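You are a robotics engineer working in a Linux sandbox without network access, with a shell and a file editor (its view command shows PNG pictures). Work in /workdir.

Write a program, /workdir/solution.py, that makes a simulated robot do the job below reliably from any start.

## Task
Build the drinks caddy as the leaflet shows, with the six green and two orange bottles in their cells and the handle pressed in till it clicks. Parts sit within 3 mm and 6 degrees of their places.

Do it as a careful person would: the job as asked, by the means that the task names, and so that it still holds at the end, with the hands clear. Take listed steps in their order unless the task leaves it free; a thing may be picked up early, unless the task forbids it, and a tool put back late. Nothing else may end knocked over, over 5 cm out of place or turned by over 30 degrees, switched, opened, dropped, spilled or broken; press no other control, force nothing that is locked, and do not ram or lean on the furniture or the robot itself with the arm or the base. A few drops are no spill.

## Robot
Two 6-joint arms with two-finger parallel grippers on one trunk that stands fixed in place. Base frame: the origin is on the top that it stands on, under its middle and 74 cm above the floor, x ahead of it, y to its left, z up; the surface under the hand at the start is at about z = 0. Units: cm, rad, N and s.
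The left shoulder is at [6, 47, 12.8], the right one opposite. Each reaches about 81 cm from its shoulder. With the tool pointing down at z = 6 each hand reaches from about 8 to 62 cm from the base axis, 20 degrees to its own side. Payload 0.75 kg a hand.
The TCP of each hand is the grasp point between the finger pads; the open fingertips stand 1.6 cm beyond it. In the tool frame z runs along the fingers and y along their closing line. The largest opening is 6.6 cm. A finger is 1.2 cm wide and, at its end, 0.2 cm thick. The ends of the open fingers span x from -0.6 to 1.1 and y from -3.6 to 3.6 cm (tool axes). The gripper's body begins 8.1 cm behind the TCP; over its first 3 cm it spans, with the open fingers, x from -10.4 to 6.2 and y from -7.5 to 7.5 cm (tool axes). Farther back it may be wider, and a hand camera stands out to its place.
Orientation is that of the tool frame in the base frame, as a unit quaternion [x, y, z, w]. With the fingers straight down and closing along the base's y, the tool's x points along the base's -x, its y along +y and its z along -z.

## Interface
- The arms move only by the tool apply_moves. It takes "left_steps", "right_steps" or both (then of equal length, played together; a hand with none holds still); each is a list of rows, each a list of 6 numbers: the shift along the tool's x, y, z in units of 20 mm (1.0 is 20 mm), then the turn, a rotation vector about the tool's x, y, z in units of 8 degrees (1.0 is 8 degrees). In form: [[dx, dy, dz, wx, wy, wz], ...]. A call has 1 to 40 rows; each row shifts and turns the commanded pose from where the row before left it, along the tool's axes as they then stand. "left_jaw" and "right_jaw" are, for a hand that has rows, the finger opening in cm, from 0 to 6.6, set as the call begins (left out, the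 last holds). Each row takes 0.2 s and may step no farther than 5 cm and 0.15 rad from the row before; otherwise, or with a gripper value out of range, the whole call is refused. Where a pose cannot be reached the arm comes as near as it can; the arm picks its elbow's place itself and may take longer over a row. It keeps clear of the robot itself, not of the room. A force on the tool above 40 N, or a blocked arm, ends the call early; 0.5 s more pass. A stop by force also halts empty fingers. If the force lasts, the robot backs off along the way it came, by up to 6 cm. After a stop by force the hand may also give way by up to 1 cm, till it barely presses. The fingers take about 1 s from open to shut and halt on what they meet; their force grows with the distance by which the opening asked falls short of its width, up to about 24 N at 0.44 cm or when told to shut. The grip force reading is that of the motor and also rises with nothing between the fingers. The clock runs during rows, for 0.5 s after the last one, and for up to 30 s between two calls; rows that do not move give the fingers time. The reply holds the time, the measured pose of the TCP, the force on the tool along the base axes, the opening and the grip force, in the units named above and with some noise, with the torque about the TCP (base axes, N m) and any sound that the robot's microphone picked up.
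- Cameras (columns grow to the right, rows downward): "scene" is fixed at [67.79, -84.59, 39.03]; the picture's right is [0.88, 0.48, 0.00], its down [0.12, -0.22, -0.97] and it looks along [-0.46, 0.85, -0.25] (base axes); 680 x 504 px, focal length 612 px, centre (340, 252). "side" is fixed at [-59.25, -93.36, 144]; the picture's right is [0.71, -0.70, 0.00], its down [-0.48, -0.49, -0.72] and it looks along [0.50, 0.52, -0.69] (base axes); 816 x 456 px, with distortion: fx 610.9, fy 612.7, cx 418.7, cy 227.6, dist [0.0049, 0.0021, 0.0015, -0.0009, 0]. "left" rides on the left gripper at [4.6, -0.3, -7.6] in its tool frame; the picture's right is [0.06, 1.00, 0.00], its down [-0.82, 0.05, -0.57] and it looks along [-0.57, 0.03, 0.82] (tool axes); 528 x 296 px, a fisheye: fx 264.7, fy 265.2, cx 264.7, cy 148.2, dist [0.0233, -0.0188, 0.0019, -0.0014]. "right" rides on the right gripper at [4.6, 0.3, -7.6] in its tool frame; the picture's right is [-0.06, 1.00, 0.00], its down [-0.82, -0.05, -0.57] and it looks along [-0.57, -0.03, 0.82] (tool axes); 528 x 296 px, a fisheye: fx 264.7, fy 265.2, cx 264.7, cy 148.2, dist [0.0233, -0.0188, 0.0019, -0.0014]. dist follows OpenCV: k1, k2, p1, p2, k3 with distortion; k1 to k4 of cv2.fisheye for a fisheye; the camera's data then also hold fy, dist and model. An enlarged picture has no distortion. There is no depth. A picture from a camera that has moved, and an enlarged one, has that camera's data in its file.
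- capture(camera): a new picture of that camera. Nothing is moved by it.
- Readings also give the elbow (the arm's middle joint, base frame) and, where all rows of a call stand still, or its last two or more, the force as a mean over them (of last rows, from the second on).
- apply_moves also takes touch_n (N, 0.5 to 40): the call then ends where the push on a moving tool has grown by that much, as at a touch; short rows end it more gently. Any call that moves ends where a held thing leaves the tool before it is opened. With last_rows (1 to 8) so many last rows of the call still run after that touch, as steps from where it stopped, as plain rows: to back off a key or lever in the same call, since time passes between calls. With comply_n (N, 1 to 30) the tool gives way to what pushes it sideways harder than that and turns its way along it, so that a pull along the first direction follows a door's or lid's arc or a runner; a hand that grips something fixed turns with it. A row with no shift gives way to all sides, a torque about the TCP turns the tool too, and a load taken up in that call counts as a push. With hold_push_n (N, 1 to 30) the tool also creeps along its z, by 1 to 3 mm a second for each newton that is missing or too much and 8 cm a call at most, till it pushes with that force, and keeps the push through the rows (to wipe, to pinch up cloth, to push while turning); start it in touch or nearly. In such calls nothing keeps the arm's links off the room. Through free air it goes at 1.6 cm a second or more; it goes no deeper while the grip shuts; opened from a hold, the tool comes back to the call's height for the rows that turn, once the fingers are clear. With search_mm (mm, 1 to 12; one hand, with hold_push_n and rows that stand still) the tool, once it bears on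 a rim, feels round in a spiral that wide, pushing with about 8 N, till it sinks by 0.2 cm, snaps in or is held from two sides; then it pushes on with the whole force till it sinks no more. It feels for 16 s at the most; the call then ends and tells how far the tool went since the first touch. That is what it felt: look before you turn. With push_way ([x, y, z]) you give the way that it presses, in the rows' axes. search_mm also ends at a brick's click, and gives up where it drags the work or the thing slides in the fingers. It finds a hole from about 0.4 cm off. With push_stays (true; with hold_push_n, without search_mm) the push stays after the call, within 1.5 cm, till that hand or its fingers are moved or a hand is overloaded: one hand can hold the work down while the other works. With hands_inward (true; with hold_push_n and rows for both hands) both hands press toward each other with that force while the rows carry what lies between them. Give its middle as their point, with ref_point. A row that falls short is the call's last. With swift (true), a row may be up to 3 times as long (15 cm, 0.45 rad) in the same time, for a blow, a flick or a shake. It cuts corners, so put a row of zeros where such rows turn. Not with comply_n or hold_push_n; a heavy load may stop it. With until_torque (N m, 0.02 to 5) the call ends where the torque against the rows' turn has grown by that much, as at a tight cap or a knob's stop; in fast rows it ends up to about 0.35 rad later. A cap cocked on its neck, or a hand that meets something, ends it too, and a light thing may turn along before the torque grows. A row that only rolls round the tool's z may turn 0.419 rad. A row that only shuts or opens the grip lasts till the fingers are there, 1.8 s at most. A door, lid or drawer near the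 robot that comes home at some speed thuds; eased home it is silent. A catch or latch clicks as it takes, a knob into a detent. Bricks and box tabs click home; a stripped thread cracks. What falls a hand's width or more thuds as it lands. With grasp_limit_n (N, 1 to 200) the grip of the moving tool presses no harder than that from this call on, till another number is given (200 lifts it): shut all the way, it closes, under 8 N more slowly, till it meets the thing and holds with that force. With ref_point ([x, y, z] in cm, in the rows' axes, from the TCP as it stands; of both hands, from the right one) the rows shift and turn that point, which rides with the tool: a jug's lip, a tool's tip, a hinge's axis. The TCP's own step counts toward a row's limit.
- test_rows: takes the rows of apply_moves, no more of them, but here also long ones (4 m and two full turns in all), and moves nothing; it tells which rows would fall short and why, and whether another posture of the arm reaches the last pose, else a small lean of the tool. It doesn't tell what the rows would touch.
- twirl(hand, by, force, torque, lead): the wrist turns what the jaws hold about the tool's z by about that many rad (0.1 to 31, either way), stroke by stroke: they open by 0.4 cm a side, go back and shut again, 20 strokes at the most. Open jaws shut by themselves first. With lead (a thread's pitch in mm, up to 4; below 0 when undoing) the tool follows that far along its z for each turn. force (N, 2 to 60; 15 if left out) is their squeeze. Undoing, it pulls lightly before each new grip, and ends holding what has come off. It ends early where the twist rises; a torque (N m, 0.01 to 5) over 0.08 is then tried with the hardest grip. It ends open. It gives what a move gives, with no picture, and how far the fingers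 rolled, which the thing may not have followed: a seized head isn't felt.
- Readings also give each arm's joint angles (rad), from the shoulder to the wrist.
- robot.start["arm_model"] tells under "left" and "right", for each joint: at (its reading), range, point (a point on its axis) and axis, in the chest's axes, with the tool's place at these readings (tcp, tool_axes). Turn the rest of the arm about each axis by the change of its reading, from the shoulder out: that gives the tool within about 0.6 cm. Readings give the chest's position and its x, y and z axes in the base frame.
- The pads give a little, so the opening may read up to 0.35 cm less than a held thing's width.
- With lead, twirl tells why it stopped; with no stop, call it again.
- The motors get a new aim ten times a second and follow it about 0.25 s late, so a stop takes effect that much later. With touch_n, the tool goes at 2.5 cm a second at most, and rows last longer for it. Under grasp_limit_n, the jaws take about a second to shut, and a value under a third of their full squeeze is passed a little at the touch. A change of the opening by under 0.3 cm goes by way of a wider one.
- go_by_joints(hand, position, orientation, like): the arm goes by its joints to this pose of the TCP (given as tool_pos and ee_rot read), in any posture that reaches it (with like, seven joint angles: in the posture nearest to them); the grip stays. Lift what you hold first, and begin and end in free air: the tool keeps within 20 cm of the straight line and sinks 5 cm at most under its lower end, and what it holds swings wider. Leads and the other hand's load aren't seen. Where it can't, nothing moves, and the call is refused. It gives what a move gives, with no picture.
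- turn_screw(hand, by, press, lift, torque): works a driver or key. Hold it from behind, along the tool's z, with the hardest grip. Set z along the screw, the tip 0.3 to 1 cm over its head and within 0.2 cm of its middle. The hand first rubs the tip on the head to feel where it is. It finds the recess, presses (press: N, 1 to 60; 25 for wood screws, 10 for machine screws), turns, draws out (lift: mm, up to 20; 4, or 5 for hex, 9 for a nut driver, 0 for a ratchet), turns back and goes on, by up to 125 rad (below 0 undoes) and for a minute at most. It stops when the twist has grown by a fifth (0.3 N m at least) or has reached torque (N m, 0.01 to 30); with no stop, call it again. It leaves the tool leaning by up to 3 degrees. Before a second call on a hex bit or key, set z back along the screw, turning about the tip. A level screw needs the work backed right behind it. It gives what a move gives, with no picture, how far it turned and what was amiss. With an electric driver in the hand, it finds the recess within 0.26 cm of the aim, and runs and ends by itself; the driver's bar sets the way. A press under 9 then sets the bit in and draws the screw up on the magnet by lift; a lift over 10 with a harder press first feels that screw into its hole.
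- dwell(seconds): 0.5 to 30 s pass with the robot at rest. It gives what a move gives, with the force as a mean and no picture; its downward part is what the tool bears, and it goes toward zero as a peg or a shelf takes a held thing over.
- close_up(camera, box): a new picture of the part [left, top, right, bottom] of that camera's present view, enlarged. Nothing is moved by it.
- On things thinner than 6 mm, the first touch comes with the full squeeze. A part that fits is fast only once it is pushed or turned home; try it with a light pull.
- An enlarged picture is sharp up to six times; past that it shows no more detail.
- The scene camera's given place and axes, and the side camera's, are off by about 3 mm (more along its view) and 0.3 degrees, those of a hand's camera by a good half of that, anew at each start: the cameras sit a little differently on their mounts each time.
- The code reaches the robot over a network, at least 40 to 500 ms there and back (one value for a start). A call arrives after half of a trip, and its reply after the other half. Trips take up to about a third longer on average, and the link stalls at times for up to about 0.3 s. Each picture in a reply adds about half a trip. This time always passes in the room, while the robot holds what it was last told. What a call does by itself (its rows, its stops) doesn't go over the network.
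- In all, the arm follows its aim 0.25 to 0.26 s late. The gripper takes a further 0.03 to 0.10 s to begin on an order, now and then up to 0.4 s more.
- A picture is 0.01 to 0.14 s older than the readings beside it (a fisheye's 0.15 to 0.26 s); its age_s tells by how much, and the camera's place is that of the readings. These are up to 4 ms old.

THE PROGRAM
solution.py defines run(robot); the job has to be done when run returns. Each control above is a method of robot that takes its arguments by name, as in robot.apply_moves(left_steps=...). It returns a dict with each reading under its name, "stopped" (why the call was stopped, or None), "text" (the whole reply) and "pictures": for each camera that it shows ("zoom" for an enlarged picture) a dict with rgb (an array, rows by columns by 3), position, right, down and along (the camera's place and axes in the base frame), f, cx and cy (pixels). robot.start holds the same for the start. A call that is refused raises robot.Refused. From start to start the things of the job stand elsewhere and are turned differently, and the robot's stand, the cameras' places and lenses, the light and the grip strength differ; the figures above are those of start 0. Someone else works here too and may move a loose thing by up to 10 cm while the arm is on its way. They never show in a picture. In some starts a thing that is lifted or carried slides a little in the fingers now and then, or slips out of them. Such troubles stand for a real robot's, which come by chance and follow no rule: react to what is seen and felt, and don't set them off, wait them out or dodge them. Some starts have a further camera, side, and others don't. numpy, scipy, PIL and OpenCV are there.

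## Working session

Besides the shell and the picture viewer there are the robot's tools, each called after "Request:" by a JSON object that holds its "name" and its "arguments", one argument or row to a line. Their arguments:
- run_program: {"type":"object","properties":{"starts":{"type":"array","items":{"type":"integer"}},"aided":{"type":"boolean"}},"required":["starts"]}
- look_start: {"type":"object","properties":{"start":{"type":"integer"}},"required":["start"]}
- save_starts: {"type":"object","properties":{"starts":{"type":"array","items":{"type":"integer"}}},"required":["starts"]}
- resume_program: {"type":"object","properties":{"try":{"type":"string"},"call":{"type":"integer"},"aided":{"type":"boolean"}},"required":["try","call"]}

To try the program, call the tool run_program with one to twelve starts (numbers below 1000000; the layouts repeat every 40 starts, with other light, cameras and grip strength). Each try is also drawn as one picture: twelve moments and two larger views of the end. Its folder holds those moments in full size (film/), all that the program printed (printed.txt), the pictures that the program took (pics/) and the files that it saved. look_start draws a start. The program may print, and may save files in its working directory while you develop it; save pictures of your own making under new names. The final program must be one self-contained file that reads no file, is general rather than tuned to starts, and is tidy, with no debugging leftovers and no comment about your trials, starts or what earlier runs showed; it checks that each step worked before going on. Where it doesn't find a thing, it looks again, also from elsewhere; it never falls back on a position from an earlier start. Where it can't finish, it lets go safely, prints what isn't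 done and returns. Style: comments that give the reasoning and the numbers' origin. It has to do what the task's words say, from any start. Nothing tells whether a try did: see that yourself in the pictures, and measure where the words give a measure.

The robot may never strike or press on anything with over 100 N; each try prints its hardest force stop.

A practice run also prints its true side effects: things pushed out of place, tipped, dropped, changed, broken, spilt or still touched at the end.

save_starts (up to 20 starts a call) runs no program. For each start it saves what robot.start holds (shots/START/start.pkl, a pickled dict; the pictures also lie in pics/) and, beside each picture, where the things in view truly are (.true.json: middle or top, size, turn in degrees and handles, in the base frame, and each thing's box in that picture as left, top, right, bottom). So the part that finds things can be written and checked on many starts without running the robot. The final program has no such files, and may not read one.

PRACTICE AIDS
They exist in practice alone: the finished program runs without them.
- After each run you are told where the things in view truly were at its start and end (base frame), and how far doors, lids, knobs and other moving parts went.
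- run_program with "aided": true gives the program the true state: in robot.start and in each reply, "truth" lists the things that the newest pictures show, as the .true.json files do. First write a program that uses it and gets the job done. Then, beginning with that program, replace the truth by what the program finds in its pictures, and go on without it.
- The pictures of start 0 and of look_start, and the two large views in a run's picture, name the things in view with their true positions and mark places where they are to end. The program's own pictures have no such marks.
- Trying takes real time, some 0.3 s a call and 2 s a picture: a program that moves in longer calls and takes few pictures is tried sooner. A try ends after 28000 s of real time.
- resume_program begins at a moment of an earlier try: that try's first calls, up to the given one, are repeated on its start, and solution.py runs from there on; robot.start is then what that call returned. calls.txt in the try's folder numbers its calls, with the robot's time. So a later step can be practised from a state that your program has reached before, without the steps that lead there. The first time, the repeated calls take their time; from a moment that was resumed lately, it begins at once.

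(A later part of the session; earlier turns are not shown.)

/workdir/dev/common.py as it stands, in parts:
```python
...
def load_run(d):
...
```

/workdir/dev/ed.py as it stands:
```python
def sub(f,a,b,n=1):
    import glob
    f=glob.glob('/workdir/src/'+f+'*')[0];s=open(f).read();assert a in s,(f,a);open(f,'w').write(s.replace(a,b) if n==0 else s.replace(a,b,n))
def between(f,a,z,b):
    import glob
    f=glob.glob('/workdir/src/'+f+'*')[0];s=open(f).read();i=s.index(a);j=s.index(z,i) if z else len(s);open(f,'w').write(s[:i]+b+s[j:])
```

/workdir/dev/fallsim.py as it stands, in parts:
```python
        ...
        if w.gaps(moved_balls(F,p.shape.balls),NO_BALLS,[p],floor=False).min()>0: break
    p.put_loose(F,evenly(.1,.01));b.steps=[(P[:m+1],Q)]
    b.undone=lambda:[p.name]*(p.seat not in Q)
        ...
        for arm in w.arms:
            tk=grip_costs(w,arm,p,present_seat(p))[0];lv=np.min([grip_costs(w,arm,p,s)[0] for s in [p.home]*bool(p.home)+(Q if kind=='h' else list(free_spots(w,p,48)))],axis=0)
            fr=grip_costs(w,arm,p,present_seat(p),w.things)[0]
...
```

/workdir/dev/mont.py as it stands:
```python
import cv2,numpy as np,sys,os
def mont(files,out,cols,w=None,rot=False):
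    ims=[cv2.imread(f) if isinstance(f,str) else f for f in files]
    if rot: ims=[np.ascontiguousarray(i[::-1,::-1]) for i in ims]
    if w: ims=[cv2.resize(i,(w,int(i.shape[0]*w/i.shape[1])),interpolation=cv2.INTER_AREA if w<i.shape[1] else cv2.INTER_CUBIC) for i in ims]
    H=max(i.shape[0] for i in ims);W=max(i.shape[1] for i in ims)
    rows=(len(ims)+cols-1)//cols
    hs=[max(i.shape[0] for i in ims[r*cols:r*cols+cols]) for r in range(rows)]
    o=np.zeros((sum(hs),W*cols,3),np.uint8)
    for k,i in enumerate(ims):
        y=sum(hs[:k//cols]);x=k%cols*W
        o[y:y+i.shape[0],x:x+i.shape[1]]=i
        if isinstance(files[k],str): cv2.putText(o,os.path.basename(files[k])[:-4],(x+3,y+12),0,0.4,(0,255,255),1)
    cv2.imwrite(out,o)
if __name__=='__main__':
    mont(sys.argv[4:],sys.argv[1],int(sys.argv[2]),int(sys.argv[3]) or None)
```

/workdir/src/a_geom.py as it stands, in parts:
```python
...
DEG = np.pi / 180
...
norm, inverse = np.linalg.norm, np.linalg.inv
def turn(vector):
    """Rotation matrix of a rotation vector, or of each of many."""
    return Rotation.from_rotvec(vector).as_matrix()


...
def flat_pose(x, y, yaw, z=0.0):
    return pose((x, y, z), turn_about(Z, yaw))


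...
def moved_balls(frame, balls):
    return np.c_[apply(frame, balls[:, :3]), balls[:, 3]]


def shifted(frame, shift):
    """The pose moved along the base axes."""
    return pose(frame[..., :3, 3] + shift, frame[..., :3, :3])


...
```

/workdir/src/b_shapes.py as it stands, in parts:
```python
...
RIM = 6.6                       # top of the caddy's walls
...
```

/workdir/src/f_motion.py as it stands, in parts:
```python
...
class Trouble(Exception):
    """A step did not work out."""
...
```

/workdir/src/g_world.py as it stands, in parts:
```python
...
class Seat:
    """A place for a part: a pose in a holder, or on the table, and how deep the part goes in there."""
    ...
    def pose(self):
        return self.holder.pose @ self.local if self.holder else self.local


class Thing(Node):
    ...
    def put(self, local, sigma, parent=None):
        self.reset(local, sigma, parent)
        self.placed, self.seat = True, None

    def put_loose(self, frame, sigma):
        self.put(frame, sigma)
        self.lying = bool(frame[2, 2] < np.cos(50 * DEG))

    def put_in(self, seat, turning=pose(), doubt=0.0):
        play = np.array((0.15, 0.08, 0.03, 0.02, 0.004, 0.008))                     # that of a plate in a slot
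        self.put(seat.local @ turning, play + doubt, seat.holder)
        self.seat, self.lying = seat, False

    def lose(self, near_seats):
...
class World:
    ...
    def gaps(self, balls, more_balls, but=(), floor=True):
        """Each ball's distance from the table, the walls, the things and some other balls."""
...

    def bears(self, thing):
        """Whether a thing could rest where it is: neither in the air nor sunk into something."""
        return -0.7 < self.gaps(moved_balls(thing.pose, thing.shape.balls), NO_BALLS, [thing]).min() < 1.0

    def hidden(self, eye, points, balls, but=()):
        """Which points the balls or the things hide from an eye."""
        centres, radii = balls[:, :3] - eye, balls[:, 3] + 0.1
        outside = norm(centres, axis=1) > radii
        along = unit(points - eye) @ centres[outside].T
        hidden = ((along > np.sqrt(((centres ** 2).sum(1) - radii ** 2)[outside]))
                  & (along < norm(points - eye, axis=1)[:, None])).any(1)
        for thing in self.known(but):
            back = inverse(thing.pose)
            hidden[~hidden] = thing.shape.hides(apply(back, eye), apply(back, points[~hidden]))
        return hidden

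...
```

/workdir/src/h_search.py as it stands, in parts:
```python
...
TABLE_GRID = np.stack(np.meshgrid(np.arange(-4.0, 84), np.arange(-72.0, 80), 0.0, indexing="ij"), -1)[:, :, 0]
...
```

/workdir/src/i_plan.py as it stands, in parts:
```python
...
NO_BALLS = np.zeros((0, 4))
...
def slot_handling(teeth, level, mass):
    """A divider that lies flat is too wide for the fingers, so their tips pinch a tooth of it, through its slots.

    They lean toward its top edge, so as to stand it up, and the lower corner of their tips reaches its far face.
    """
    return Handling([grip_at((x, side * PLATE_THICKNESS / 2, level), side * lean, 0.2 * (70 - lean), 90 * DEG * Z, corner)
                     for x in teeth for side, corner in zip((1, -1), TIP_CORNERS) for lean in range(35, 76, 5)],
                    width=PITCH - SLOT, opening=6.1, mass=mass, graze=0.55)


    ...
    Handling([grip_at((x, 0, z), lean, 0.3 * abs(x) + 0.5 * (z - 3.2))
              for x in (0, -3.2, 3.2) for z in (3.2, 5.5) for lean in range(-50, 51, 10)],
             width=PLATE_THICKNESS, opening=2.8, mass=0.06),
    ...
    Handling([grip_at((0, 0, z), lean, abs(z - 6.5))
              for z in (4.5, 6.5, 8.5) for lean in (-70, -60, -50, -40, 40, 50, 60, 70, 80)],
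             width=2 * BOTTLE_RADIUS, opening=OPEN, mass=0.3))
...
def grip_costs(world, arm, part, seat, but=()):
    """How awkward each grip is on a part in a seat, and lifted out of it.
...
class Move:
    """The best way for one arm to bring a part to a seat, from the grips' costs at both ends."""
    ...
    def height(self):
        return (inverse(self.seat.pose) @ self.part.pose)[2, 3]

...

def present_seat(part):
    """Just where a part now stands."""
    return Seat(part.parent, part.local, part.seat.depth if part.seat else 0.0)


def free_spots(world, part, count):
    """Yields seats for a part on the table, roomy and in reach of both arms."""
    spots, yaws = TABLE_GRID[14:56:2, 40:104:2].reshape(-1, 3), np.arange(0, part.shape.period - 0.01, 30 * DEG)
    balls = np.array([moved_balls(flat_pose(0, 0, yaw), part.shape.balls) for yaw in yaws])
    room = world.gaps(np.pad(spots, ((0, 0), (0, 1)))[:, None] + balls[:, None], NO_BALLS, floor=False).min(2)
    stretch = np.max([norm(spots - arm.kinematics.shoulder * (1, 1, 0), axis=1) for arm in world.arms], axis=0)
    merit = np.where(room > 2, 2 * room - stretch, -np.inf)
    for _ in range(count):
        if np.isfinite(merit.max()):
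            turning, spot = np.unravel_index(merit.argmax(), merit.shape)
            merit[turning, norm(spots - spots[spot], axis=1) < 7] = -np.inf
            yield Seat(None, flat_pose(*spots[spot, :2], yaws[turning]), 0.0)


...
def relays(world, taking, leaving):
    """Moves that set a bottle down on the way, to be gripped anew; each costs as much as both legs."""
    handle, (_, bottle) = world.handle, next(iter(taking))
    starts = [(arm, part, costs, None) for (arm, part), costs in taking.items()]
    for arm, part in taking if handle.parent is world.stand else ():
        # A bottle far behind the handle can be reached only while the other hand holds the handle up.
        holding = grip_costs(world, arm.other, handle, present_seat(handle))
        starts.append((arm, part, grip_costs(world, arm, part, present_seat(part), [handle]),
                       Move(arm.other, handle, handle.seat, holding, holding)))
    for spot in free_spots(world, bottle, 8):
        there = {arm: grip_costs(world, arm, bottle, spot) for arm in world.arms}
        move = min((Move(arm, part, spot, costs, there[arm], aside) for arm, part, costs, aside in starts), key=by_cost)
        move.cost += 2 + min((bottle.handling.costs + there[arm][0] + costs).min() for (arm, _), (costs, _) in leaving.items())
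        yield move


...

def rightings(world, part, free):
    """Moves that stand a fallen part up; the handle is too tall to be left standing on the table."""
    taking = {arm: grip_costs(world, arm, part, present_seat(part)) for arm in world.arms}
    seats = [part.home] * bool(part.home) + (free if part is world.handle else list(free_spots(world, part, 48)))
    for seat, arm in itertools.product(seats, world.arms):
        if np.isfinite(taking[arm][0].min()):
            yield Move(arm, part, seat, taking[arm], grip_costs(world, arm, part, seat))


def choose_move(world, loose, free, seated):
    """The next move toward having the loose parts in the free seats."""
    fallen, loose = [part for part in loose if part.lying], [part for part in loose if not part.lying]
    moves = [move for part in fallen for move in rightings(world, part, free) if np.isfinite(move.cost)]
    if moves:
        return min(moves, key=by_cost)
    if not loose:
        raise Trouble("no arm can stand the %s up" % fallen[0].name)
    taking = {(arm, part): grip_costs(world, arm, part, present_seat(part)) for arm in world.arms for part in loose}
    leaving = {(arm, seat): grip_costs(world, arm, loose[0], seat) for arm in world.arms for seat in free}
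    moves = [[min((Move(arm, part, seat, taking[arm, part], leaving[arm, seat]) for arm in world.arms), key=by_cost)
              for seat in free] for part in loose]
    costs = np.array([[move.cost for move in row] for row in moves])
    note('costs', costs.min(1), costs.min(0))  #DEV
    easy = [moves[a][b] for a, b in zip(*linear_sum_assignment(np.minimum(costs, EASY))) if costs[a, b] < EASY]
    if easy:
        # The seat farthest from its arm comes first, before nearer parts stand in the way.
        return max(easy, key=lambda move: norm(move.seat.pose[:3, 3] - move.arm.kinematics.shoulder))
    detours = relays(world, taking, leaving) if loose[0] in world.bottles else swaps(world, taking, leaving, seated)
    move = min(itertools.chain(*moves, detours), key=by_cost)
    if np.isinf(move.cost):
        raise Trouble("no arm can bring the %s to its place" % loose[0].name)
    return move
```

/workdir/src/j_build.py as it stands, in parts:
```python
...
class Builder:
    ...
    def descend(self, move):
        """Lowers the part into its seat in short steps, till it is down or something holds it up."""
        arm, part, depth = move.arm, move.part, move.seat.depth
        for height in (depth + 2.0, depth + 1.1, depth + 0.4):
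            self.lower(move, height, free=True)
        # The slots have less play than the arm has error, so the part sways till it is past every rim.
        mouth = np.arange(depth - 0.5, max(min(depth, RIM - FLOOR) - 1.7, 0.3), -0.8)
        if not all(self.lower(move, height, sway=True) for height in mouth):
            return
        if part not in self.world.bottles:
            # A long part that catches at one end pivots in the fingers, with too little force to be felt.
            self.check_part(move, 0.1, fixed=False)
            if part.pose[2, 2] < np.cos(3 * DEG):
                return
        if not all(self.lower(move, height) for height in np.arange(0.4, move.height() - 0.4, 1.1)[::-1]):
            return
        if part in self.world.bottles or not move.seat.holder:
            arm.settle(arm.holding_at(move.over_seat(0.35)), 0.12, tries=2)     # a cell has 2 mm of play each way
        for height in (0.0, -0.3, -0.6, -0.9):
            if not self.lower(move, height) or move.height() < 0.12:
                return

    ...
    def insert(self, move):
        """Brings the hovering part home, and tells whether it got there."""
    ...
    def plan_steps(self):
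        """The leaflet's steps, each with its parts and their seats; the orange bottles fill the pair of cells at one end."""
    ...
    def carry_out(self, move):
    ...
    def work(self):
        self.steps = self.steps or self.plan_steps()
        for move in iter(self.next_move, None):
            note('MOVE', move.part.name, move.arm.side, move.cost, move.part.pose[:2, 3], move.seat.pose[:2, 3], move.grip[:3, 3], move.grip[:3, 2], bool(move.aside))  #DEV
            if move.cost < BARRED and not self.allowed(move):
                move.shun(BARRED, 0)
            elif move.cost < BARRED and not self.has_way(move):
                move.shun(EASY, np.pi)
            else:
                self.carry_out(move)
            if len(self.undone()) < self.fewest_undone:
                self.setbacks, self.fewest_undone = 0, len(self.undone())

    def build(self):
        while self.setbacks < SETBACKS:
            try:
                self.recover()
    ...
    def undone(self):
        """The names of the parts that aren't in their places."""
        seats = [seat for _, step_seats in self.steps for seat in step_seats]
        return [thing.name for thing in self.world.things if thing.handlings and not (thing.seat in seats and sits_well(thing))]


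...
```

```bash
cd /workdir && for n in 184 188 167 170 172 175 178; do echo == $n; grep -E "MOVE|TROUBLE|INJECT|\] grip|STOP|JAM|GONE" runs/020_start$n/notes.txt | cut -c1-150 | uniq | head -12; done; python3 dev/fall.py runs/020_start{187,188,167,172,175} | cut -c1-220
```

```text
== 184
[32] MOVE short divider left 4.04 [34.45 37.36] [35.73 -5.81] [-3.   0.   5.6] [ 0.5   0.   -0.87] False
[40] grip short divider 0.50 [ 0.03 -0.   -0.13 -0.   -0.    0.  ] [ 0.08 -0.01 -0.16 -0.   -0.    0.  ]
[42] INJECT drop short divider [35.81 19.8  19.17]
[44] TROUBLE dropped on purpose
[86] MOVE short divider left 6.59 [33.77 18.17] [35.67 -5.79] [3.  0.  6.4] [-0.5   0.   -0.87] False
[95] grip short divider 0.47 [-0.01  0.   -0.07  0.    0.   -0.  ] [ 0.04 -0.04 -0.04  0.    0.    0.  ]
== 188
[58] TROUBLE the orange bottle can't be found
[62] MOVE long divider left 0.32 [35.38 35.94] [27.91  6.27] [0.  0.  3.2] [ 0.  0. -1.] False
[70] grip long divider 0.50 [-0.01  0.   -0.11  0.    0.   -0.  ] [-0.01  0.12 -0.16 -0.    0.    0.  ]
[72] INJECT drop long divider [31.75 14.21 15.47]
[74] TROUBLE dropped on purpose
[117] GONE orange bottle [ 20.42 -46.76  -0.  ] [ 0  0  0  0  0  0  0  0 40 48  0 54  5 21  0  3  0  0  0  0  0 38 48 48 40 54]
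[117] MOVE long divider left 8.62 [34.03 13.35] [10. 24.] [ 3.2  -1.3   5.61] [ 0.    0.91 -0.42] False
[117] MOVE long divider left 16.62 [34.03 13.35] [10. 24.] [ 3.2  -1.3   5.61] [ 0.    0.91 -0.42] False
[117] MOVE long divider left 24.62 [34.03 13.35] [10. 24.] [ 3.2  -1.3   5.61] [ 0.    0.91 -0.42] False
[117] MOVE long divider left 32.62 [34.03 13.35] [10. 24.] [ 3.2  -1.3   5.61] [ 0.    0.91 -0.42] False
[117] MOVE long divider left 40.62 [34.03 13.35] [10. 24.] [ 3.2  -1.3   5.61] [ 0.    0.91 -0.42] False
[117] MOVE long divider left 48.62 [34.03 13.35] [10. 24.] [ 3.2  -1.3   5.61] [ 0.    0.91 -0.42] False
== 167
[32] MOVE short divider left 0.38 [34.3  44.07] [32.22  5.46] [-3.   0.   4.8] [ 0.  0. -1.] False
[40] grip short divider 0.53 [-0.03 -0.   -0.03  0.   -0.   -0.  ] [-0.03  0.03 -0.12  0.   -0.   -0.  ]
[42] INJECT drop short divider [35.69 41.29 19.77]
[44] TROUBLE dropped on purpose
[87] MOVE short divider left 7.80 [35.81 41.88] [10. 20.] [ 3.2  -1.15  2.51] [ 0.    0.77 -0.64] False
[96] grip short divider 0.00 [-0.05 -0.   -0.1  -0.   -0.   -0.  ] [ 0.05 -0.18 -0.12  0.   -0.    0.  ]
[98] TROUBLE the fingers missed the short divider
[137] TROUBLE no arm can bring the short divider to its place
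[165] TROUBLE no arm can bring the short divider to its place
[169] TROUBLE no arm can bring the short divider to its place
[173] TROUBLE no arm can bring the short divider to its place
[201] TROUBLE no arm can bring the short divider to its place
== 170
[32] MOVE short divider left 0.32 [48.04 35.84] [17.9   8.69] [-3.   0.   4.8] [ 0.  0. -1.] False
[40] grip short divider 0.54 [ 0.06 -0.   -0.06 -0.    0.    0.  ] [ 0.05 -0.03 -0.09  0.    0.   -0.  ]
[42] INJECT drop short divider [32.92 23.37 21.38]
[44] TROUBLE dropped on purpose
[85] MOVE short divider left 0.89 [33.85 20.62] [17.9   8.67] [3.  0.  4.8] [ 0.34  0.   -0.94] False
[94] grip short divider 0.54 [ 0.04  0.   -0.07 -0.    0.   -0.  ] [ 0.12  0.02 -0.03 -0.    0.   -0.  ]
== 172
[32] MOVE short divider left 0.27 [48.55 37.33] [18.64  9.06] [3.  0.  4.8] [ 0.  0. -1.] False
[41] grip short divider 0.51 [ 0.07  0.    0.06 -0.    0.    0.  ] [ 0.03  0.08  0.03 -0.   -0.    0.  ]
[43] INJECT drop short divider [34.96 30.93 22.69]
[45] TROUBLE dropped on purpose
[87] MOVE short divider left 11.08 [34.54 30.6 ] [ 10. -22.] [ 3.2  -1.15  2.51] [ 0.    0.77 -0.64] False
[98] grip short divider 5.54 [ 0.07 -0.    0.05  0.    0.   -0.  ] [ 0.06 -0.07  0.04  0.    0.   -0.  ]
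[120] MOVE short divider right 1.20 [  9.97 -21.9 ] [18.64  9.01] [-3.   0.   4.8] [ 0.17  0.   -0.98] False
[129] grip short divider 0.51 [ 0. -0.  0. -0.  0.  0.] [ 0.03  0.   -0.05 -0.    0.    0.  ]
== 175
[32] MOVE long divider left 0.32 [39.09 33.18] [22.91  2.12] [0.  0.  3.2] [ 0.  0. -1.] False
[40] grip long divider 0.51 [ 0.02 -0.   -0.   -0.   -0.   -0.  ] [-0.01  0.03 -0.1   0.    0.   -0.  ]
[42] INJECT drop long divider [29.01 18.84 20.17]
[44] TROUBLE dropped on purpose
[87] TROUBLE no arm can stand the long divider up
[91] TROUBLE no arm can stand the long divider up
[119] TROUBLE no arm can stand the long divider up
[123] TROUBLE no arm can stand the long divider up
[127] TROUBLE no arm can stand the long divider up
[155] TROUBLE no arm can stand the long divider up
== 178
[32] MOVE long divider left 1.32 [37.69 35.59] [25.27 -4.32] [0.  0.  3.2] [ 0.17  0.   -0.98] False
[41] grip long divider 0.51 [ 0.02 -0.    0.09  0.   -0.    0.  ] [-0.02  0.07  0.01  0.    0.    0.  ]
[43] INJECT drop long divider [32.35 15.59 20.33]
[45] TROUBLE dropped on purpose
[60] GONE divider holder [28.88 33.71 -0.01] [216 170 108 157 242 158   0   0  69   0 110  74]
[88] MOVE long divider left 1.22 [32.83 15.3 ] [25.23 -4.33] [0.  0.  3.2] [-0.17  0.   -0.98] False
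[96] grip long divider 0.51 [-0.01 -0.    0.04 -0.   -0.    0.  ] [-0.1  -0.04 -0.15 -0.   -0.    0.  ]
runs/020_start187 long divider {'name': 'long divider', 'centre': [45.1, 36.6, 4.3], 'size': [24.9, 0.6, 7.0], 'yaw': -82.0, 'tilt': 0, 'foot_top_z': [0.8, 7.8]} [11, 14, 4]Traceback (most recent call last):
  File "/workdir/dev/fall.py", line 43, in <module>
    cr=[c for r,c in sorted(cr,key=lambda c:-c[0])][:6];rows.append(np.hstack(cr+[0*cr[0]]*(6-len(cr))))
                                                                                    ~~^^^
IndexError: list index out of range
```

View /workdir/view/m.png

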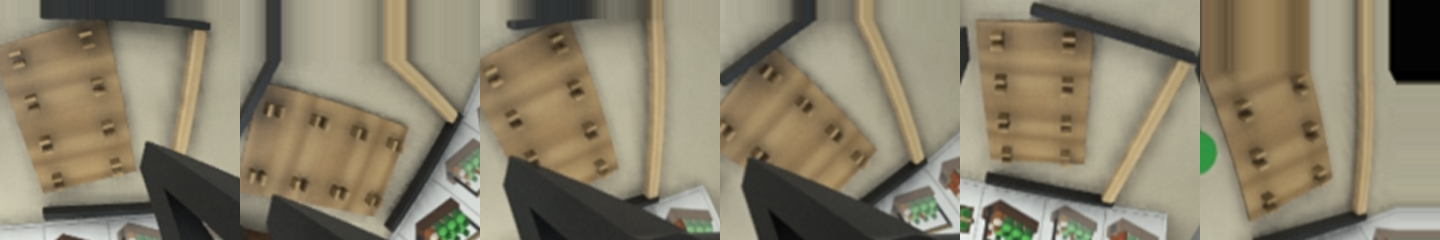

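```bash
cd /workdir && for n in 187 167 175; do echo == $n; grep -E "fit (long|short)" runs/020_start$n/notes.txt | awk '$6>0.38' | cut -c1-120 | head -14; done; python3 - <<'EOF'
import sys;sys.path.insert(0,'dev')
from common import *
for n,k in((187,'long'),(167,'short'),(175,'long')):
    L=load_run('runs/020_start%d'%n);last=None
    for i,(a,b,r) in enumerate(L):
        for t in r.get('truth',[]):
            if k in t['name'] and (t['tilt']>1 or k=='long') and (t['centre'],t['yaw'],t['tilt'])!=last: last=(t['centre'],t['yaw'],t['tilt']);print(n,i,last)
EOF
ls runs/020_start187/film; python3 dev/mont.py view/m.png 3 600 runs/020_start{187,167,175}/film/$(ls runs/020_start187/film | tail -1)
```

```text
== 187
[37]   fit long divider loosen 0.67 [49.82 36.16  0.79] [-0.04 -0.01  1.  ]
[87]   fit long divider put_loose 0.39 [49.3  36.56  2.77] [-0.68 -0.09  0.73]
[87]   fit long divider put_loose 0.48 [45.26 36.69  7.8 ] [ 0. -0. -1.]
[87]   fit long divider put_loose 0.40 [45.5  36.38  0.8 ] [-0.08 -0.    1.  ]
[87]   fit long divider put_loose 0.49 [45.33 36.69  7.79] [ 0. -0. -1.]
[87]   fit long divider put_loose 0.49 [45.38 36.65  0.79] [0. 0. 1.]
[91]   fit long divider loosen 0.42 [45.23 36.66  7.73] [ 0. -0. -1.]
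[91]   fit long divider loosen 0.44 [45.22 36.58  7.29] [ 0.01  0.01 -1.  ]
[119]   fit long divider loosen 0.44 [45.26 36.71  7.63] [ 0. -0. -1.]
[119]   fit long divider loosen 0.45 [45.4  36.79  7.39] [-0.  0. -1.]
[123]   fit long divider loosen 0.43 [45.24 36.68  7.59] [ 0.01 -0.   -1.  ]
[123]   fit long divider loosen 0.45 [45.26 36.58  7.45] [ 0.03 -0.   -1.  ]
[127]   fit long divider loosen 0.44 [45.24 36.66  7.55] [ 0.01 -0.   -1.  ]
[127]   fit long divider loosen 0.45 [45.23 36.63  7.47] [ 0.04  0.   -1.  ]
== 167
[37]   fit short divider loosen 0.64 [34.33 44.13  0.76] [-0.  0.  1.]
[37]   fit short divider loosen 0.68 [34.35 44.09  0.6 ] [-0.    0.01  1.  ]
[87]   fit short divider put_loose 0.72 [35.81 41.88  2.29] [0.43 0.5  0.75]
[87]   fit short divider put_loose 0.57 [38.92 45.44  7.55] [-0.43 -0.5  -0.76]
[87]   fit short divider put_loose 0.71 [35.85 41.92  2.28] [0.43 0.5  0.75]
[87]   fit short divider put_loose 0.58 [38.85 45.41  7.55] [-0.42 -0.5  -0.76]
[87]   fit short divider put_loose 0.70 [35.89 41.94  2.27] [0.43 0.5  0.76]
[87]   fit short divider put_loose 0.55 [38.74 45.36  7.61] [-0.42 -0.49 -0.76]
[87]   fit short divider put_loose 0.72 [35.81 41.9   2.28] [0.43 0.5  0.75]
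[87]   fit short divider put_loose 0.72 [35.85 41.92  2.28] [0.42 0.5  0.76]
[87]   fit short divider put_loose 0.58 [38.93 45.43  7.55] [-0.42 -0.5  -0.76]
[87]   fit short divider put_loose 0.71 [35.89 41.92  2.26] [0.43 0.5  0.76]
[87]   fit short divider put_loose 0.57 [38.9  45.43  7.55] [-0.42 -0.5  -0.76]
[87]   fit short divider put_loose 0.44 [43.29  2.78  6.26] [ 0.38 -0.27 -0.88]
== 175
[37]   fit long divider loosen 0.60 [39.17 33.24  0.76] [ 0. -0.  1.]
[37]   fit long divider loosen 0.61 [39.16 33.07  0.57] [0.01 0.01 1.  ]
[87]   fit long divider put_loose 0.66 [33.87 16.75  1.65] [ 0.96 -0.29 -0.  ]
[87]   fit long divider put_loose 0.47 [40.55 14.65  1.68] [-0.96  0.29 -0.  ]
[87]   fit long divider put_loose 0.65 [33.82 16.73  1.65] [ 0.96 -0.29 -0.  ]
[87]   fit long divider put_loose 0.47 [40.54 14.72  1.64] [-0.96  0.29  0.  ]
[87]   fit long divider put_loose 0.66 [33.85 16.74  1.65] [ 0.96 -0.29 -0.  ]
[87]   fit long divider put_loose 0.47 [40.53 14.66  1.68] [-0.96  0.29 -0.  ]
[87]   fit long divider put_loose 0.66 [33.83 16.79  1.65] [ 0.96 -0.29 -0.  ]
[87]   fit long divider put_loose 0.48 [40.52 14.68  1.65] [-0.96  0.29  0.  ]
[87]   fit long divider put_loose 0.66 [33.85 16.75  1.65] [ 0.96 -0.29 -0.  ]
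[87]   fit long divider put_loose 0.47 [40.55 14.67  1.66] [-0.96  0.29 -0.  ]
[87]   fit long divider put_loose 0.65 [33.89 16.71  1.65] [ 0.96 -0.29 -0.  ]
[87]   fit long divider put_loose 0.47 [40.57 14.69  1.68] [-0.96  0.29 -0.  ]
187 0 ([49.2, 36.0, 4.3], -85.0, 0)
187 41 ([49.3, 36.0, 4.3], -85.0, 2)
187 42 ([49.3, 36.0, 8.3], -85.0, 2)
187 43 ([44.9, 36.6, 21.6], -83.0, 2)
187 44 ([45.1, 36.6, 4.3], -82.0, 0)
167 43 ([37.3, 43.5, 4.9], -55.0, 41)
167 94 ([37.3, 43.4, 4.8], -54.0, 38)
167 95 ([37.3, 43.0, 4.2], -54.0, 31)
167 96 ([38.5, 41.1, 4.2], -45.0, 16)
167 97 ([37.2, 43.2, 3.9], -48.0, 34)
167 98 ([37.1, 43.2, 3.9], -48.0, 34)
175 0 ([39.6, 33.0, 4.3], -98.0, 0)
175 40 ([39.5, 33.0, 4.3], -98.0, 0)
175 41 ([39.6, 33.0, 8.2], -98.0, 0)
175 42 ([29.3, 18.6, 23.8], -109.0, 0)
175 43 ([37.6, 15.6, 1.6], -107.0, 90)
00_0s.png
01_24s.png
02_50s.png
03_81s.png
04_105s.png
05_126s.png
06_161s.png
07_198s.png
08_265s.png
09_329s.png
10_360s.png
11_419s.png[ WARN:0@0.013] global loadsave.cpp:275 findDecoder imread_('runs/020_start167/film/11_419s.png'): can't open/read file: check file path/integrity
[ WARN:0@0.013] global loadsave.cpp:275 findDecoder imread_('runs/020_start175/film/11_419s.png'): can't open/read file: check file path/integrity
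Traceback (most recent call last):
  File "/workdir/dev/mont.py", line 16, in <module>
    mont(sys.argv[4:],sys.argv[1],int(sys.argv[2]),int(sys.argv[3]) or None)
    ~~~~^^^^^^^^^^^^^^^^^^^^^^^^^^^^^^^^^^^^^^^^^^^^^^^^^^^^^^^^^^^^^^^^^^^^
  File "/workdir/dev/mont.py", line 5, in mont
    if w: ims=[cv2.resize(i,(w,int(i.shape[0]*w/i.shape[1])),interpolation=cv2.INTER_AREA if w<i.shape[1] else cv2.INTER_CUBIC) for i in ims]
                                   ^^^^^^^
AttributeError: 'NoneType' object has no attribute 'shape'
```

```bash
cd /workdir && python3 dev/fall.py runs/020_start{188,167,172,175} | cut -c1-220
```

```text
runs/020_start188 long divider {'name': 'long divider', 'centre': [34.6, 16.6, 9.2], 'size': [24.9, 0.6, 7.0], 'yaw': -10.0, 'tilt': 90, 'foot_top_z': [8.9, 9.6]} [12, 14, 7]
runs/020_start167 short divider {'name': 'short divider', 'centre': [37.1, 43.2, 3.9], 'size': [12.1, 0.6, 7.0], 'yaw': -48.0, 'tilt': 34, 'foot_top_z': [0.8, 6.9]} [12, 14, 10]
runs/020_start172 short divider {'name': 'short divider', 'centre': [31.1, 29.7, 0.3], 'size': [12.1, 0.6, 7.0], 'yaw': -71.0, 'tilt': 90, 'foot_top_z': [0.0, 0.6]} [11, 14]
runs/020_start175 long divider {'name': 'long divider', 'centre': [37.6, 15.6, 1.6], 'size': [24.9, 0.6, 7.0], 'yaw': -107.0, 'tilt': 90, 'foot_top_z': [0.0, 3.2]} [11, 14, 4]
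```

View /workdir/view/m.png

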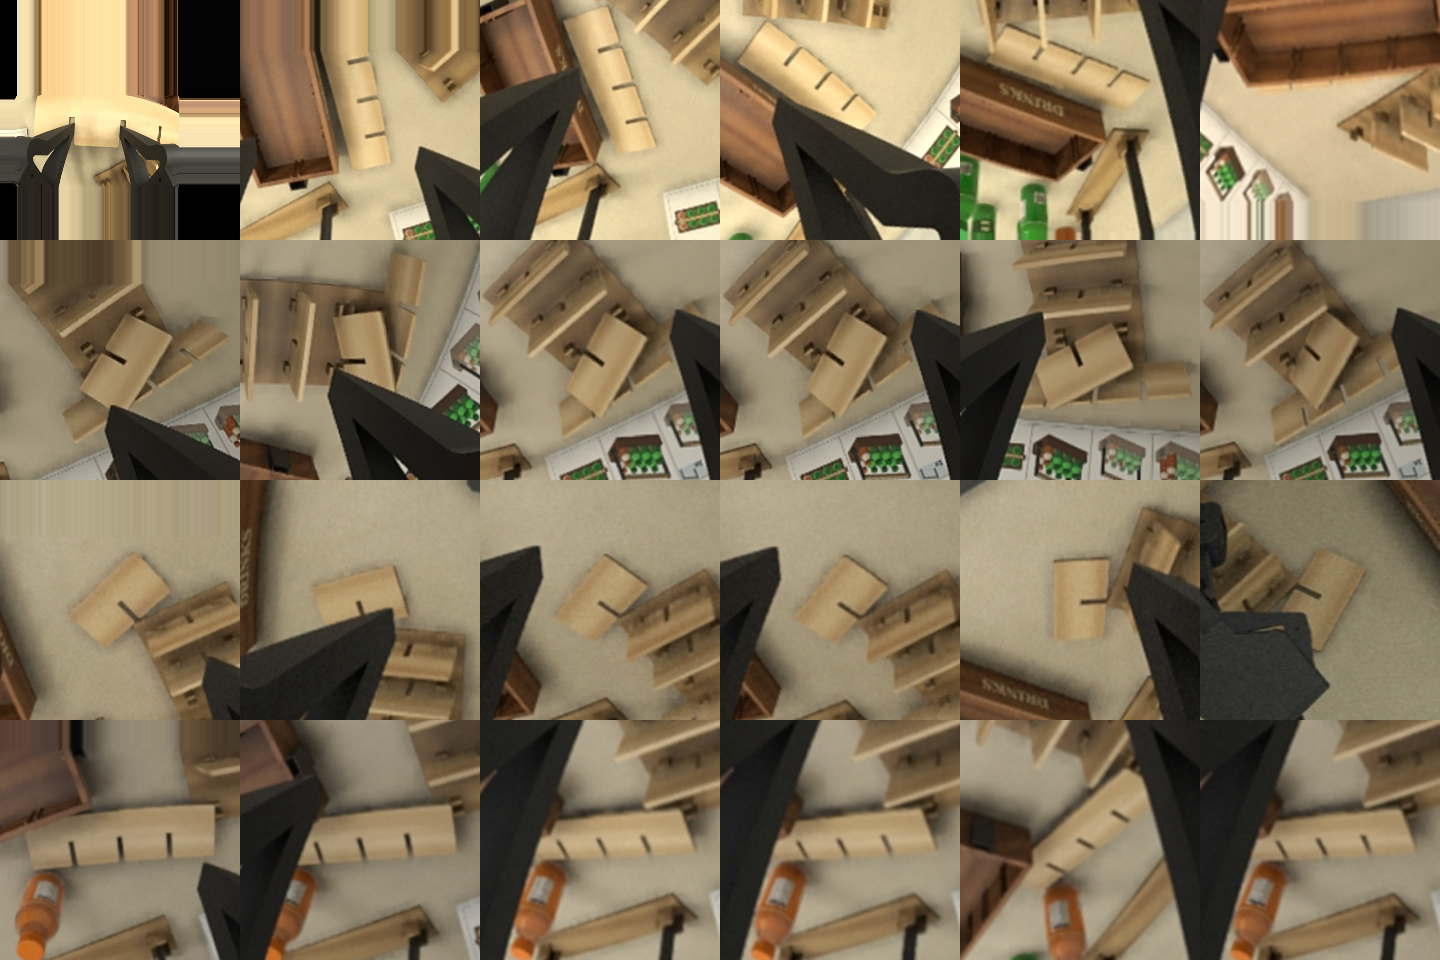

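```bash
cd /workdir && cat > /tmp/e.py <<'EOF'
import sys;sys.path.insert(0,'dev')
from ed import *
sub('g','''    def put_loose(self, frame, sigma):
        self.put(frame, sigma)
        self.lying = bool(frame[2, 2] < np.cos(50 * DEG))

''','')
sub('g','''        self.seat, self.lying = seat, False
''','''        self.seat = seat
''')
sub('h','put_loose','put',0)
between('g','    def bears','    def hidden','''    def bears(self, thing):
        """Whether a thing could have come to rest as it is: not in the air, sunk into something, or on its head."""
        gap = self.gaps(moved_balls(thing.pose, thing.shape.balls), NO_BALLS, [thing]).min()
        return -0.7 < gap < 1.0 and thing.pose[2, 2] > -0.7

''')
between('i','def present_seat','def free_spots','''def present_seat(part):
    """Just where a part now is. One that has fallen may touch its neighbours, so it has to rise past the caddy's rim."""
    return Seat(part.parent, part.local, part.seat.depth if part.seat else RIM * bool(part.near_seats))


def takings(world, part):
    """The costs of each arm's grips on a part. It counts as lying if it has tipped too far for the usual ones."""
    tilt = np.arccos(min(part.pose[2, 2], 1))
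    for part.lying in (tilt > min(part.handlings[0].tilt, 70 * DEG), tilt > 20 * DEG):
        taking = {(arm, part): grip_costs(world, arm, part, present_seat(part)) for arm in world.arms}
        if any(np.isfinite(costs).any() for costs, _ in taking.values()):
            break
    return taking


''')
between('i','def rightings','    leaving = {(arm, seat)','''def rightings(world, taking, free):
    """Moves that stand a lying part up; the handle is too tall to be left standing on the table."""
    for (arm, part), costs in taking.items():
        if part.lying and np.isfinite(costs[0]).any():
            for seat in filter(None, [part.home, *(free if part is world.handle else free_spots(world, part, 48))]):
                yield Move(arm, part, seat, costs, grip_costs(world, arm, part, seat))


def choose_move(world, loose, free, seated):
    """The next move toward having the loose parts in the free seats."""
    taking = {key: costs for part in loose for key, costs in takings(world, part).items()}
    moves = [move for move in rightings(world, taking, free) if np.isfinite(move.cost)]
    if moves:
        return min(moves, key=by_cost)
    if all(part.lying for part in loose):
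        raise Trouble("no arm can stand the %s up" % loose[0].name)
    loose = [part for part in loose if not part.lying]
    taking = {(arm, part): taking[arm, part] for arm in world.arms for part in loose}
''')
sub('i','for x in (0, -3.2, 3.2) for z in (3.2, 5.5)','for x in (0, -3.2, 3.2, -9.6, 9.6) for z in (3.2, 5.5)')
EOF
python3 /tmp/e.py; sed -i 's/p.put_loose(F,evenly(.1,.01))/p.put(F,evenly(.1,.01));p.near_seats=[1]/' dev/fallsim.py; export OMP_NUM_THREADS=1; (timeout 550 python3 dev/fallsim.py s $(seq 0 19) > /tmp/a.txt 2>&1 & timeout 550 python3 dev/fallsim.py l $(seq 0 19) > /tmp/b.txt 2>&1; wait); cat /tmp/a.txt /tmp/b.txt | cut -c1-110
```

```text
Traceback (most recent call last):
  File "/workdir/dev/fallsim.py", line 30, in <module>
    b.build()
    ~~~~~~~^^
  File "/workdir/src/j_build.py", line 411, in build
    self.work()
    ~~~~~~~~~^^
  File "/workdir/src/j_build.py", line 396, in work
    for move in iter(self.next_move, None):
                ~~~~^^^^^^^^^^^^^^^^^^^^^^
  File "/workdir/src/j_build.py", line 356, in next_move
    return choose_move(self.world, [part for part in parts if part not in seated], free, seated)
  File "/workdir/src/i_plan.py", line 309, in choose_move
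    taking = {key: costs for part in loose for key, costs in takings(world, part).items()}
                                                             ~~~~~~~^^^^^^^^^^^^^
  File "/workdir/src/i_plan.py", line 250, in takings
    taking = {(arm, part): grip_costs(world, arm, part, present_seat(part)) for arm in world.arms}
                           ~~~~~~~~~~^^^^^^^^^^^^^^^^^^^^^^^^^^^^^^^^^^^^^^
  File "/workdir/src/i_plan.py", line 149, in grip_costs
    handling, frame, rise = part.handling, seat.pose, seat.depth + HOVER
                            ^^^^^^^^^^^^^
  File "/workdir/src/g_world.py", line 39, in handling
    return self.handlings[self.lying]
           ~~~~~~~~~~~~~~^^^^^^^^^^^^
TypeError: tuple indices must be integers or slices, not numpy.bool
Traceback (most recent call last):
  File "/workdir/dev/fallsim.py", line 30, in <module>
    b.build()
    ~~~~~~~^^
  File "/workdir/src/j_build.py", line 411, in build
    self.work()
    ~~~~~~~~~^^
  File "/workdir/src/j_build.py", line 396, in work
    for move in iter(self.next_move, None):
                ~~~~^^^^^^^^^^^^^^^^^^^^^^
  File "/workdir/src/j_build.py", line 356, in next_move
    return choose_move(self.world, [part for part in parts if part not in seated], free, seated)
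  File "/workdir/src/i_plan.py", line 309, in choose_move
    taking = {key: costs for part in loose for key, costs in takings(world, part).items()}
                                                             ~~~~~~~^^^^^^^^^^^^^
  File "/workdir/src/i_plan.py", line 250, in takings
    taking = {(arm, part): grip_costs(world, arm, part, present_seat(part)) for arm in world.arms}
                           ~~~~~~~~~~^^^^^^^^^^^^^^^^^^^^^^^^^^^^^^^^^^^^^^
  File "/workdir/src/i_plan.py", line 149, in grip_costs
    handling, frame, rise = part.handling, seat.pose, seat.depth + HOVER
                            ^^^^^^^^^^^^^
  File "/workdir/src/g_world.py", line 39, in handling
    return self.handlings[self.lying]
           ~~~~~~~~~~~~~~^^^^^^^^^^^^
TypeError: tuple indices must be integers or slices, not numpy.bool
```

```bash
cd /workdir && cat > /tmp/e.py <<'EOF'
import sys;sys.path.insert(0,'dev')
from ed import *
sub('g','self.handlings[self.lying]','self.handlings[int(self.lying)]')
sub('i','for lean in range(35, 76, 5)]','for lean in range(35, 126, 5)]')
sub('i','0.2 * (70 - lean)','0.2 * abs(70 - lean)')
sub('i','(-70, -60, -50, -40, 40, 50, 60, 70, 80)','(*range(-120, -39, 10), *range(40, 121, 10))')
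sub('i','''        return (inverse(self.seat.pose) @ self.part.pose)[2, 3]''','''        return self.part.pose[2, 3] - self.seat.pose[2, 3]''')
sub('j','if part.pose[2, 2] < np.cos(3 * DEG):','if part.pose[:3, 2] @ move.seat.pose[:3, 2] < np.cos(3 * DEG):')
between('i','def free_spots','    room = world.gaps(np.pad(spots','''def free_spots(world, shape, count, flat=False):
    """Yields seats on the table, roomy and in reach of both arms, in which a shape stands or lies flat."""
    spots = TABLE_GRID[14:56:2, 40:104:2].reshape(-1, 3)
    frames = flat_pose(0, 0, np.arange(0, 2 * np.pi if flat else shape.period, 30 * DEG))
    if flat:
        frames = frames @ pose(shape.half[1] * Z, turn(90 * DEG * X)) @ pose(-shape.middle)
    balls = np.array([moved_balls(frame, shape.balls) for frame in frames])
''')
sub('i','flat_pose(*spots[spot, :2], yaws[turning])','shifted(frames[turning], spots[spot])')
sub('i','free_spots(world, bottle, 8)','free_spots(world, bottle.shape, 8)')
between('i','def rightings','def choose_move','''def rightings(world, taking, free, flat):
    """Moves that stand a lying part up, or that only lay it flat where there is more room to grip it."""
    for (arm, part), costs in taking.items():
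        if part.lying and np.isfinite(costs[0]).any():
            # The handle is too tall to be left standing on the table.
            seats = free if part is world.handle and not flat else free_spots(world, part.shape, 48, flat)
            moves = (Move(arm, part, seat, costs, grip_costs(world, arm, part, seat)) for seat in (part.home, *seats) if seat)
            yield from (move for move in moves if np.isfinite(move.cost))


''')
sub('i','''    moves = [move for move in rightings(world, taking, free) if np.isfinite(move.cost)]
''','''    moves = list(rightings(world, taking, free, flat=False)) or list(rightings(world, taking, free, flat=True))
''')
EOF
python3 /tmp/e.py; sed -i 's/free_spots(w,p,48)/free_spots(w,p.shape,48)/' dev/fallsim.py; export OMP_NUM_THREADS=1; (timeout 550 python3 dev/fallsim.py s $(seq 0 19) > /tmp/a.txt 2>&1 & timeout 550 python3 dev/fallsim.py l $(seq 0 19) > /tmp/b.txt 2>&1; wait); cat /tmp/a.txt /tmp/b.txt | cut -c1-110
```

```text
0 ok [33. 35.] >L0:13 >L0:13 sL-10:0 | moves 3 cpu 13s 
1 ok [24. 22.] >L0:14 >L0:11 sL-10:1 | moves 3 cpu 15s 
2 ok [25.  9.] >L0:11 sL0:9 sR10:10 sL10:5 | moves 4 cpu 15s 
3 ok [39. 24.] sL0:12 sL10:1 | moves 2 cpu 7s 
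4 ok [19. 26.] >L0:14 >L0:10 >L0:11 sL10:0 | moves 4 cpu 18s 
5 ok [33. 21.] >L0:15 >L0:11 sL0:3 | moves 3 cpu 13s 
6 ok [36. 34.] >L0:12 sL10:0 | moves 2 cpu 6s 
7 ok [22. 29.] >L0:12 sL0:17 sL10:1 | moves 3 cpu 13s 
8 ok [44. 30.] >L0:16 >L0:17 sL10:0 | moves 3 cpu 13s 
9 ok [13. 29.] >L0:24 >L0:14 >L0:11 sL10:0 | moves 4 cpu 31s 
10 ok [34. 20.] sL0:11 sL10:1 | moves 2 cpu 6s 
11 ok [35. 26.] >L0:18 >R0:13 >R0:15 sL30:6 | moves 4 cpu 18s 
12 ok [36. 21.] >L0:12 sR10:1 | moves 2 cpu 7s 
13 ok [33. 32.] >L0:15 >L0:11 >L0:10 sL0:21 sL-10:1 | moves 5 cpu 26s 
14 ok [30. 35.] >L0:14 >L0:12 sL10:0 | moves 3 cpu 11s 
15 ok [30. 21.] >L0:15 sL-10:0 | moves 2 cpu 7s 
16 ok [32. 37.] >L0:10 >L0:21 sL10:1 | moves 3 cpu 12s 
17 ok [23. 17.] >L0:16 sL0:12 sL10:0 | moves 3 cpu 12s 
18 ok [25. 18.] sL0:13 sL10:1 | moves 2 cpu 6s 
19 ok [35. 31.] >L0:12 sL0:22 sL-10:1 | moves 3 cpu 12s 
0 ok [42. 33.] >L0:13 lL0:0 | moves 2 cpu 10s 
1 ok [30. 22.] >L0:20 lL-10:1 | moves 2 cpu 11s 
2 ok [52. 19.] >L0:14 lL-10:2 | moves 2 cpu 11s 
3 ok [22. 25.] >L0:16 lL-10:5 | moves 2 cpu 13s 
4 ok [46. 41.] >L0:13 lL0:0 | moves 2 cpu 11s 
5 ok [43. 21.] >L0:8 lL-10:1 | moves 2 cpu 10s 
6 ok [43. 40.] >L0:12 lL0:0 | moves 2 cpu 10s 
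7 ok [37. 33.] >L0:11 lL-10:1 | moves 2 cpu 13s 
8 ok [32. 56.] >L0:15 lL0:0 | moves 2 cpu 10s 
9 ok [34. 11.] >L0:15 >L0:11 lL-10:1 | moves 3 cpu 21s 
10 ok [33. 19.] >L0:13 lR-20:6 | moves 2 cpu 8s 
11 ok [42. 24.] >L0:15 >L0:12 lL10:5 | moves 3 cpu 21s 
12 ok [34. 27.] >L0:10 lL0:0 | moves 2 cpu 9s 
13 ok [43. 62.] >L0:12 lL0:0 | moves 2 cpu 10s 
14 ok [49. 42.] >L0:19 lL0:0 | moves 2 cpu 9s 
15 ok [28. 20.] >L0:19 >L0:17 lL0:1 | moves 3 cpu 18s 
16 ok [40. 37.] >L0:10 lL0:0 | moves 2 cpu 10s 
17 ok [31. 18.] >L0:14 lL20:1 | moves 2 cpu 10s 
18 ok [29. 17.] >L0:11 lL10:1 | moves 2 cpu 10s 
19 ok [35. 31.] >L0:12 lL0:0 | moves 2 cpu 11s 
```

```bash
cd /workdir && cat > /tmp/e.py <<'EOF'
import sys;sys.path.insert(0,'dev')
from ed import *
sub('j','''        self.steps = self.steps or self.plan_steps()
''','''        self.steps, detours = self.steps or self.plan_steps(), 0
''')
sub('j','''                self.carry_out(move)
            if len(self.undone()) < self.fewest_undone:
                self.setbacks, self.fewest_undone = 0, len(self.undone())
''','''                self.carry_out(move)
                detours += 1
            if len(self.undone()) < self.fewest_undone:
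                self.setbacks, detours, self.fewest_undone = 0, 0, len(self.undone())
            if detours > 5:
                raise Trouble("the %s gets no nearer to its place" % move.part.name)
''')
EOF
python3 /tmp/e.py; export OMP_NUM_THREADS=1; (timeout 550 python3 dev/fallsim.py g $(seq 20 59) > /tmp/a.txt 2>&1 & timeout 550 python3 dev/fallsim.py h 0 5 $(seq 16 39) > /tmp/b.txt 2>&1; wait); cat /tmp/a.txt /tmp/b.txt | grep -v "ok.*moves [123] " | cut -c1-130; grep -E "orange" runs/020_start188/notes.txt | cut -c1-110 | head -40
```

```text
23 ['green bottle'] [25.  2.]  | moves 0 cpu 5s {'no arm can stand the green bottle up'}
30 ok [42. -9.] >R-90:14 >R-90:10 >R-90:9 >R70:13 gR30:3 | moves 5 cpu 56s 
46 ok [54. -9.] >R-80:17 >R-90:10 >L70:9 gL10:0 | moves 4 cpu 33s 
48 ok [ 38. -16.] >R80:15 >L-80:11 >L70:9 gL0:0 | moves 4 cpu 28s 
56 ok [ 52. -12.] >R-50:4 hL-10:2 >R20:9 gL30:1 | moves 4 cpu 18s 
0 ['handle'] [34.  9.]  | moves 0 cpu 2s {'no arm can stand the handle up'}
5 ['handle'] [ 56. -16.]  | moves 0 cpu 2s {'no arm can stand the handle up'}
24 ['handle'] [ 54. -20.]  | moves 0 cpu 2s {'no arm can stand the handle up'}
31 ['handle'] [32.  8.]  | moves 0 cpu 3s {'no arm can stand the handle up'}
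33 ['handle'] [54.  5.]  | moves 0 cpu 2s {'no arm can stand the handle up'}
[32]   place orange 21.00 -47.00 -7.50 0.80
[32]   fit orange bottle put_loose 0.29 [ 21. -47.   0.] [0. 0. 1.]
[32]   place orange 56.00 -36.00 -7.50 0.52
[32]   fit orange bottle put_loose 0.47 [ 54.71 -35.8    0.  ] [-0. -0.  1.]
[32]   place orange 31.00 7.00 -7.50 0.30
[32]   place orange 25.00 8.00 -7.50 0.29
[32]   place orange 22.00 6.00 -7.50 0.27
[32]   place orange 36.00 3.00 -7.50 0.27
[32]   place orange 36.00 7.00 -7.50 0.25
[32]   place orange 28.00 5.00 -7.50 0.24
[32]   place orange 40.00 5.00 -7.50 0.23
[32]   place orange 22.00 10.00 -7.50 0.22
[32]   place orange 25.00 12.00 -7.50 0.22
[32]   place orange 32.00 3.00 -7.50 0.21
[32]   place orange 29.00 10.00 -7.50 0.17
[32]   place orange 33.00 10.00 -7.50 0.16
[32]   place orange 53.00 -34.00 -7.50 0.15
[32]   place orange 39.00 1.00 -7.50 0.15
[32]   place orange 19.00 8.00 -7.50 0.14
[32]   place orange 20.00 3.00 -7.50 0.13
[32]   place orange 20.00 13.00 -7.50 0.12
[58]   fit orange bottle loosen 0.46 [ 54.7  -35.83   0.02] [-0. -0.  1.]
[58]   fit orange bottle loosen 0.46 [ 54.69 -35.84   0.02] [-0. -0.  1.]
[58]   place orange 20.00 -47.00 -7.50 0.80
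[58]   fit orange bottle put_loose 0.32 [ 20.18 -46.9   -0.  ] [-0.  0.  1.]
[58]   place orange 25.00 8.00 -7.50 0.44
[58]   place orange 36.00 3.00 -7.50 0.43
[58]   place orange 31.00 7.00 -7.50 0.43
[58]   place orange 36.00 7.00 -7.50 0.39
[58]   place orange 21.00 6.00 -7.50 0.39
[58]   place orange 28.00 5.00 -7.50 0.37
[58]   place orange 32.00 3.00 -7.50 0.36
[58]   place orange 25.00 12.00 -7.50 0.33
[58]   place orange 40.00 4.00 -7.50 0.32
[58]   place orange 29.00 10.00 -7.50 0.30
[58]   place orange 33.00 10.00 -7.50 0.27
[58]   place orange 22.00 10.00 -7.50 0.26
[58]   place orange 38.00 0.00 -7.50 0.26
[58]   place orange 34.00 0.00 -7.50 0.21
[58]   place orange 40.00 8.00 -7.50 0.20
```

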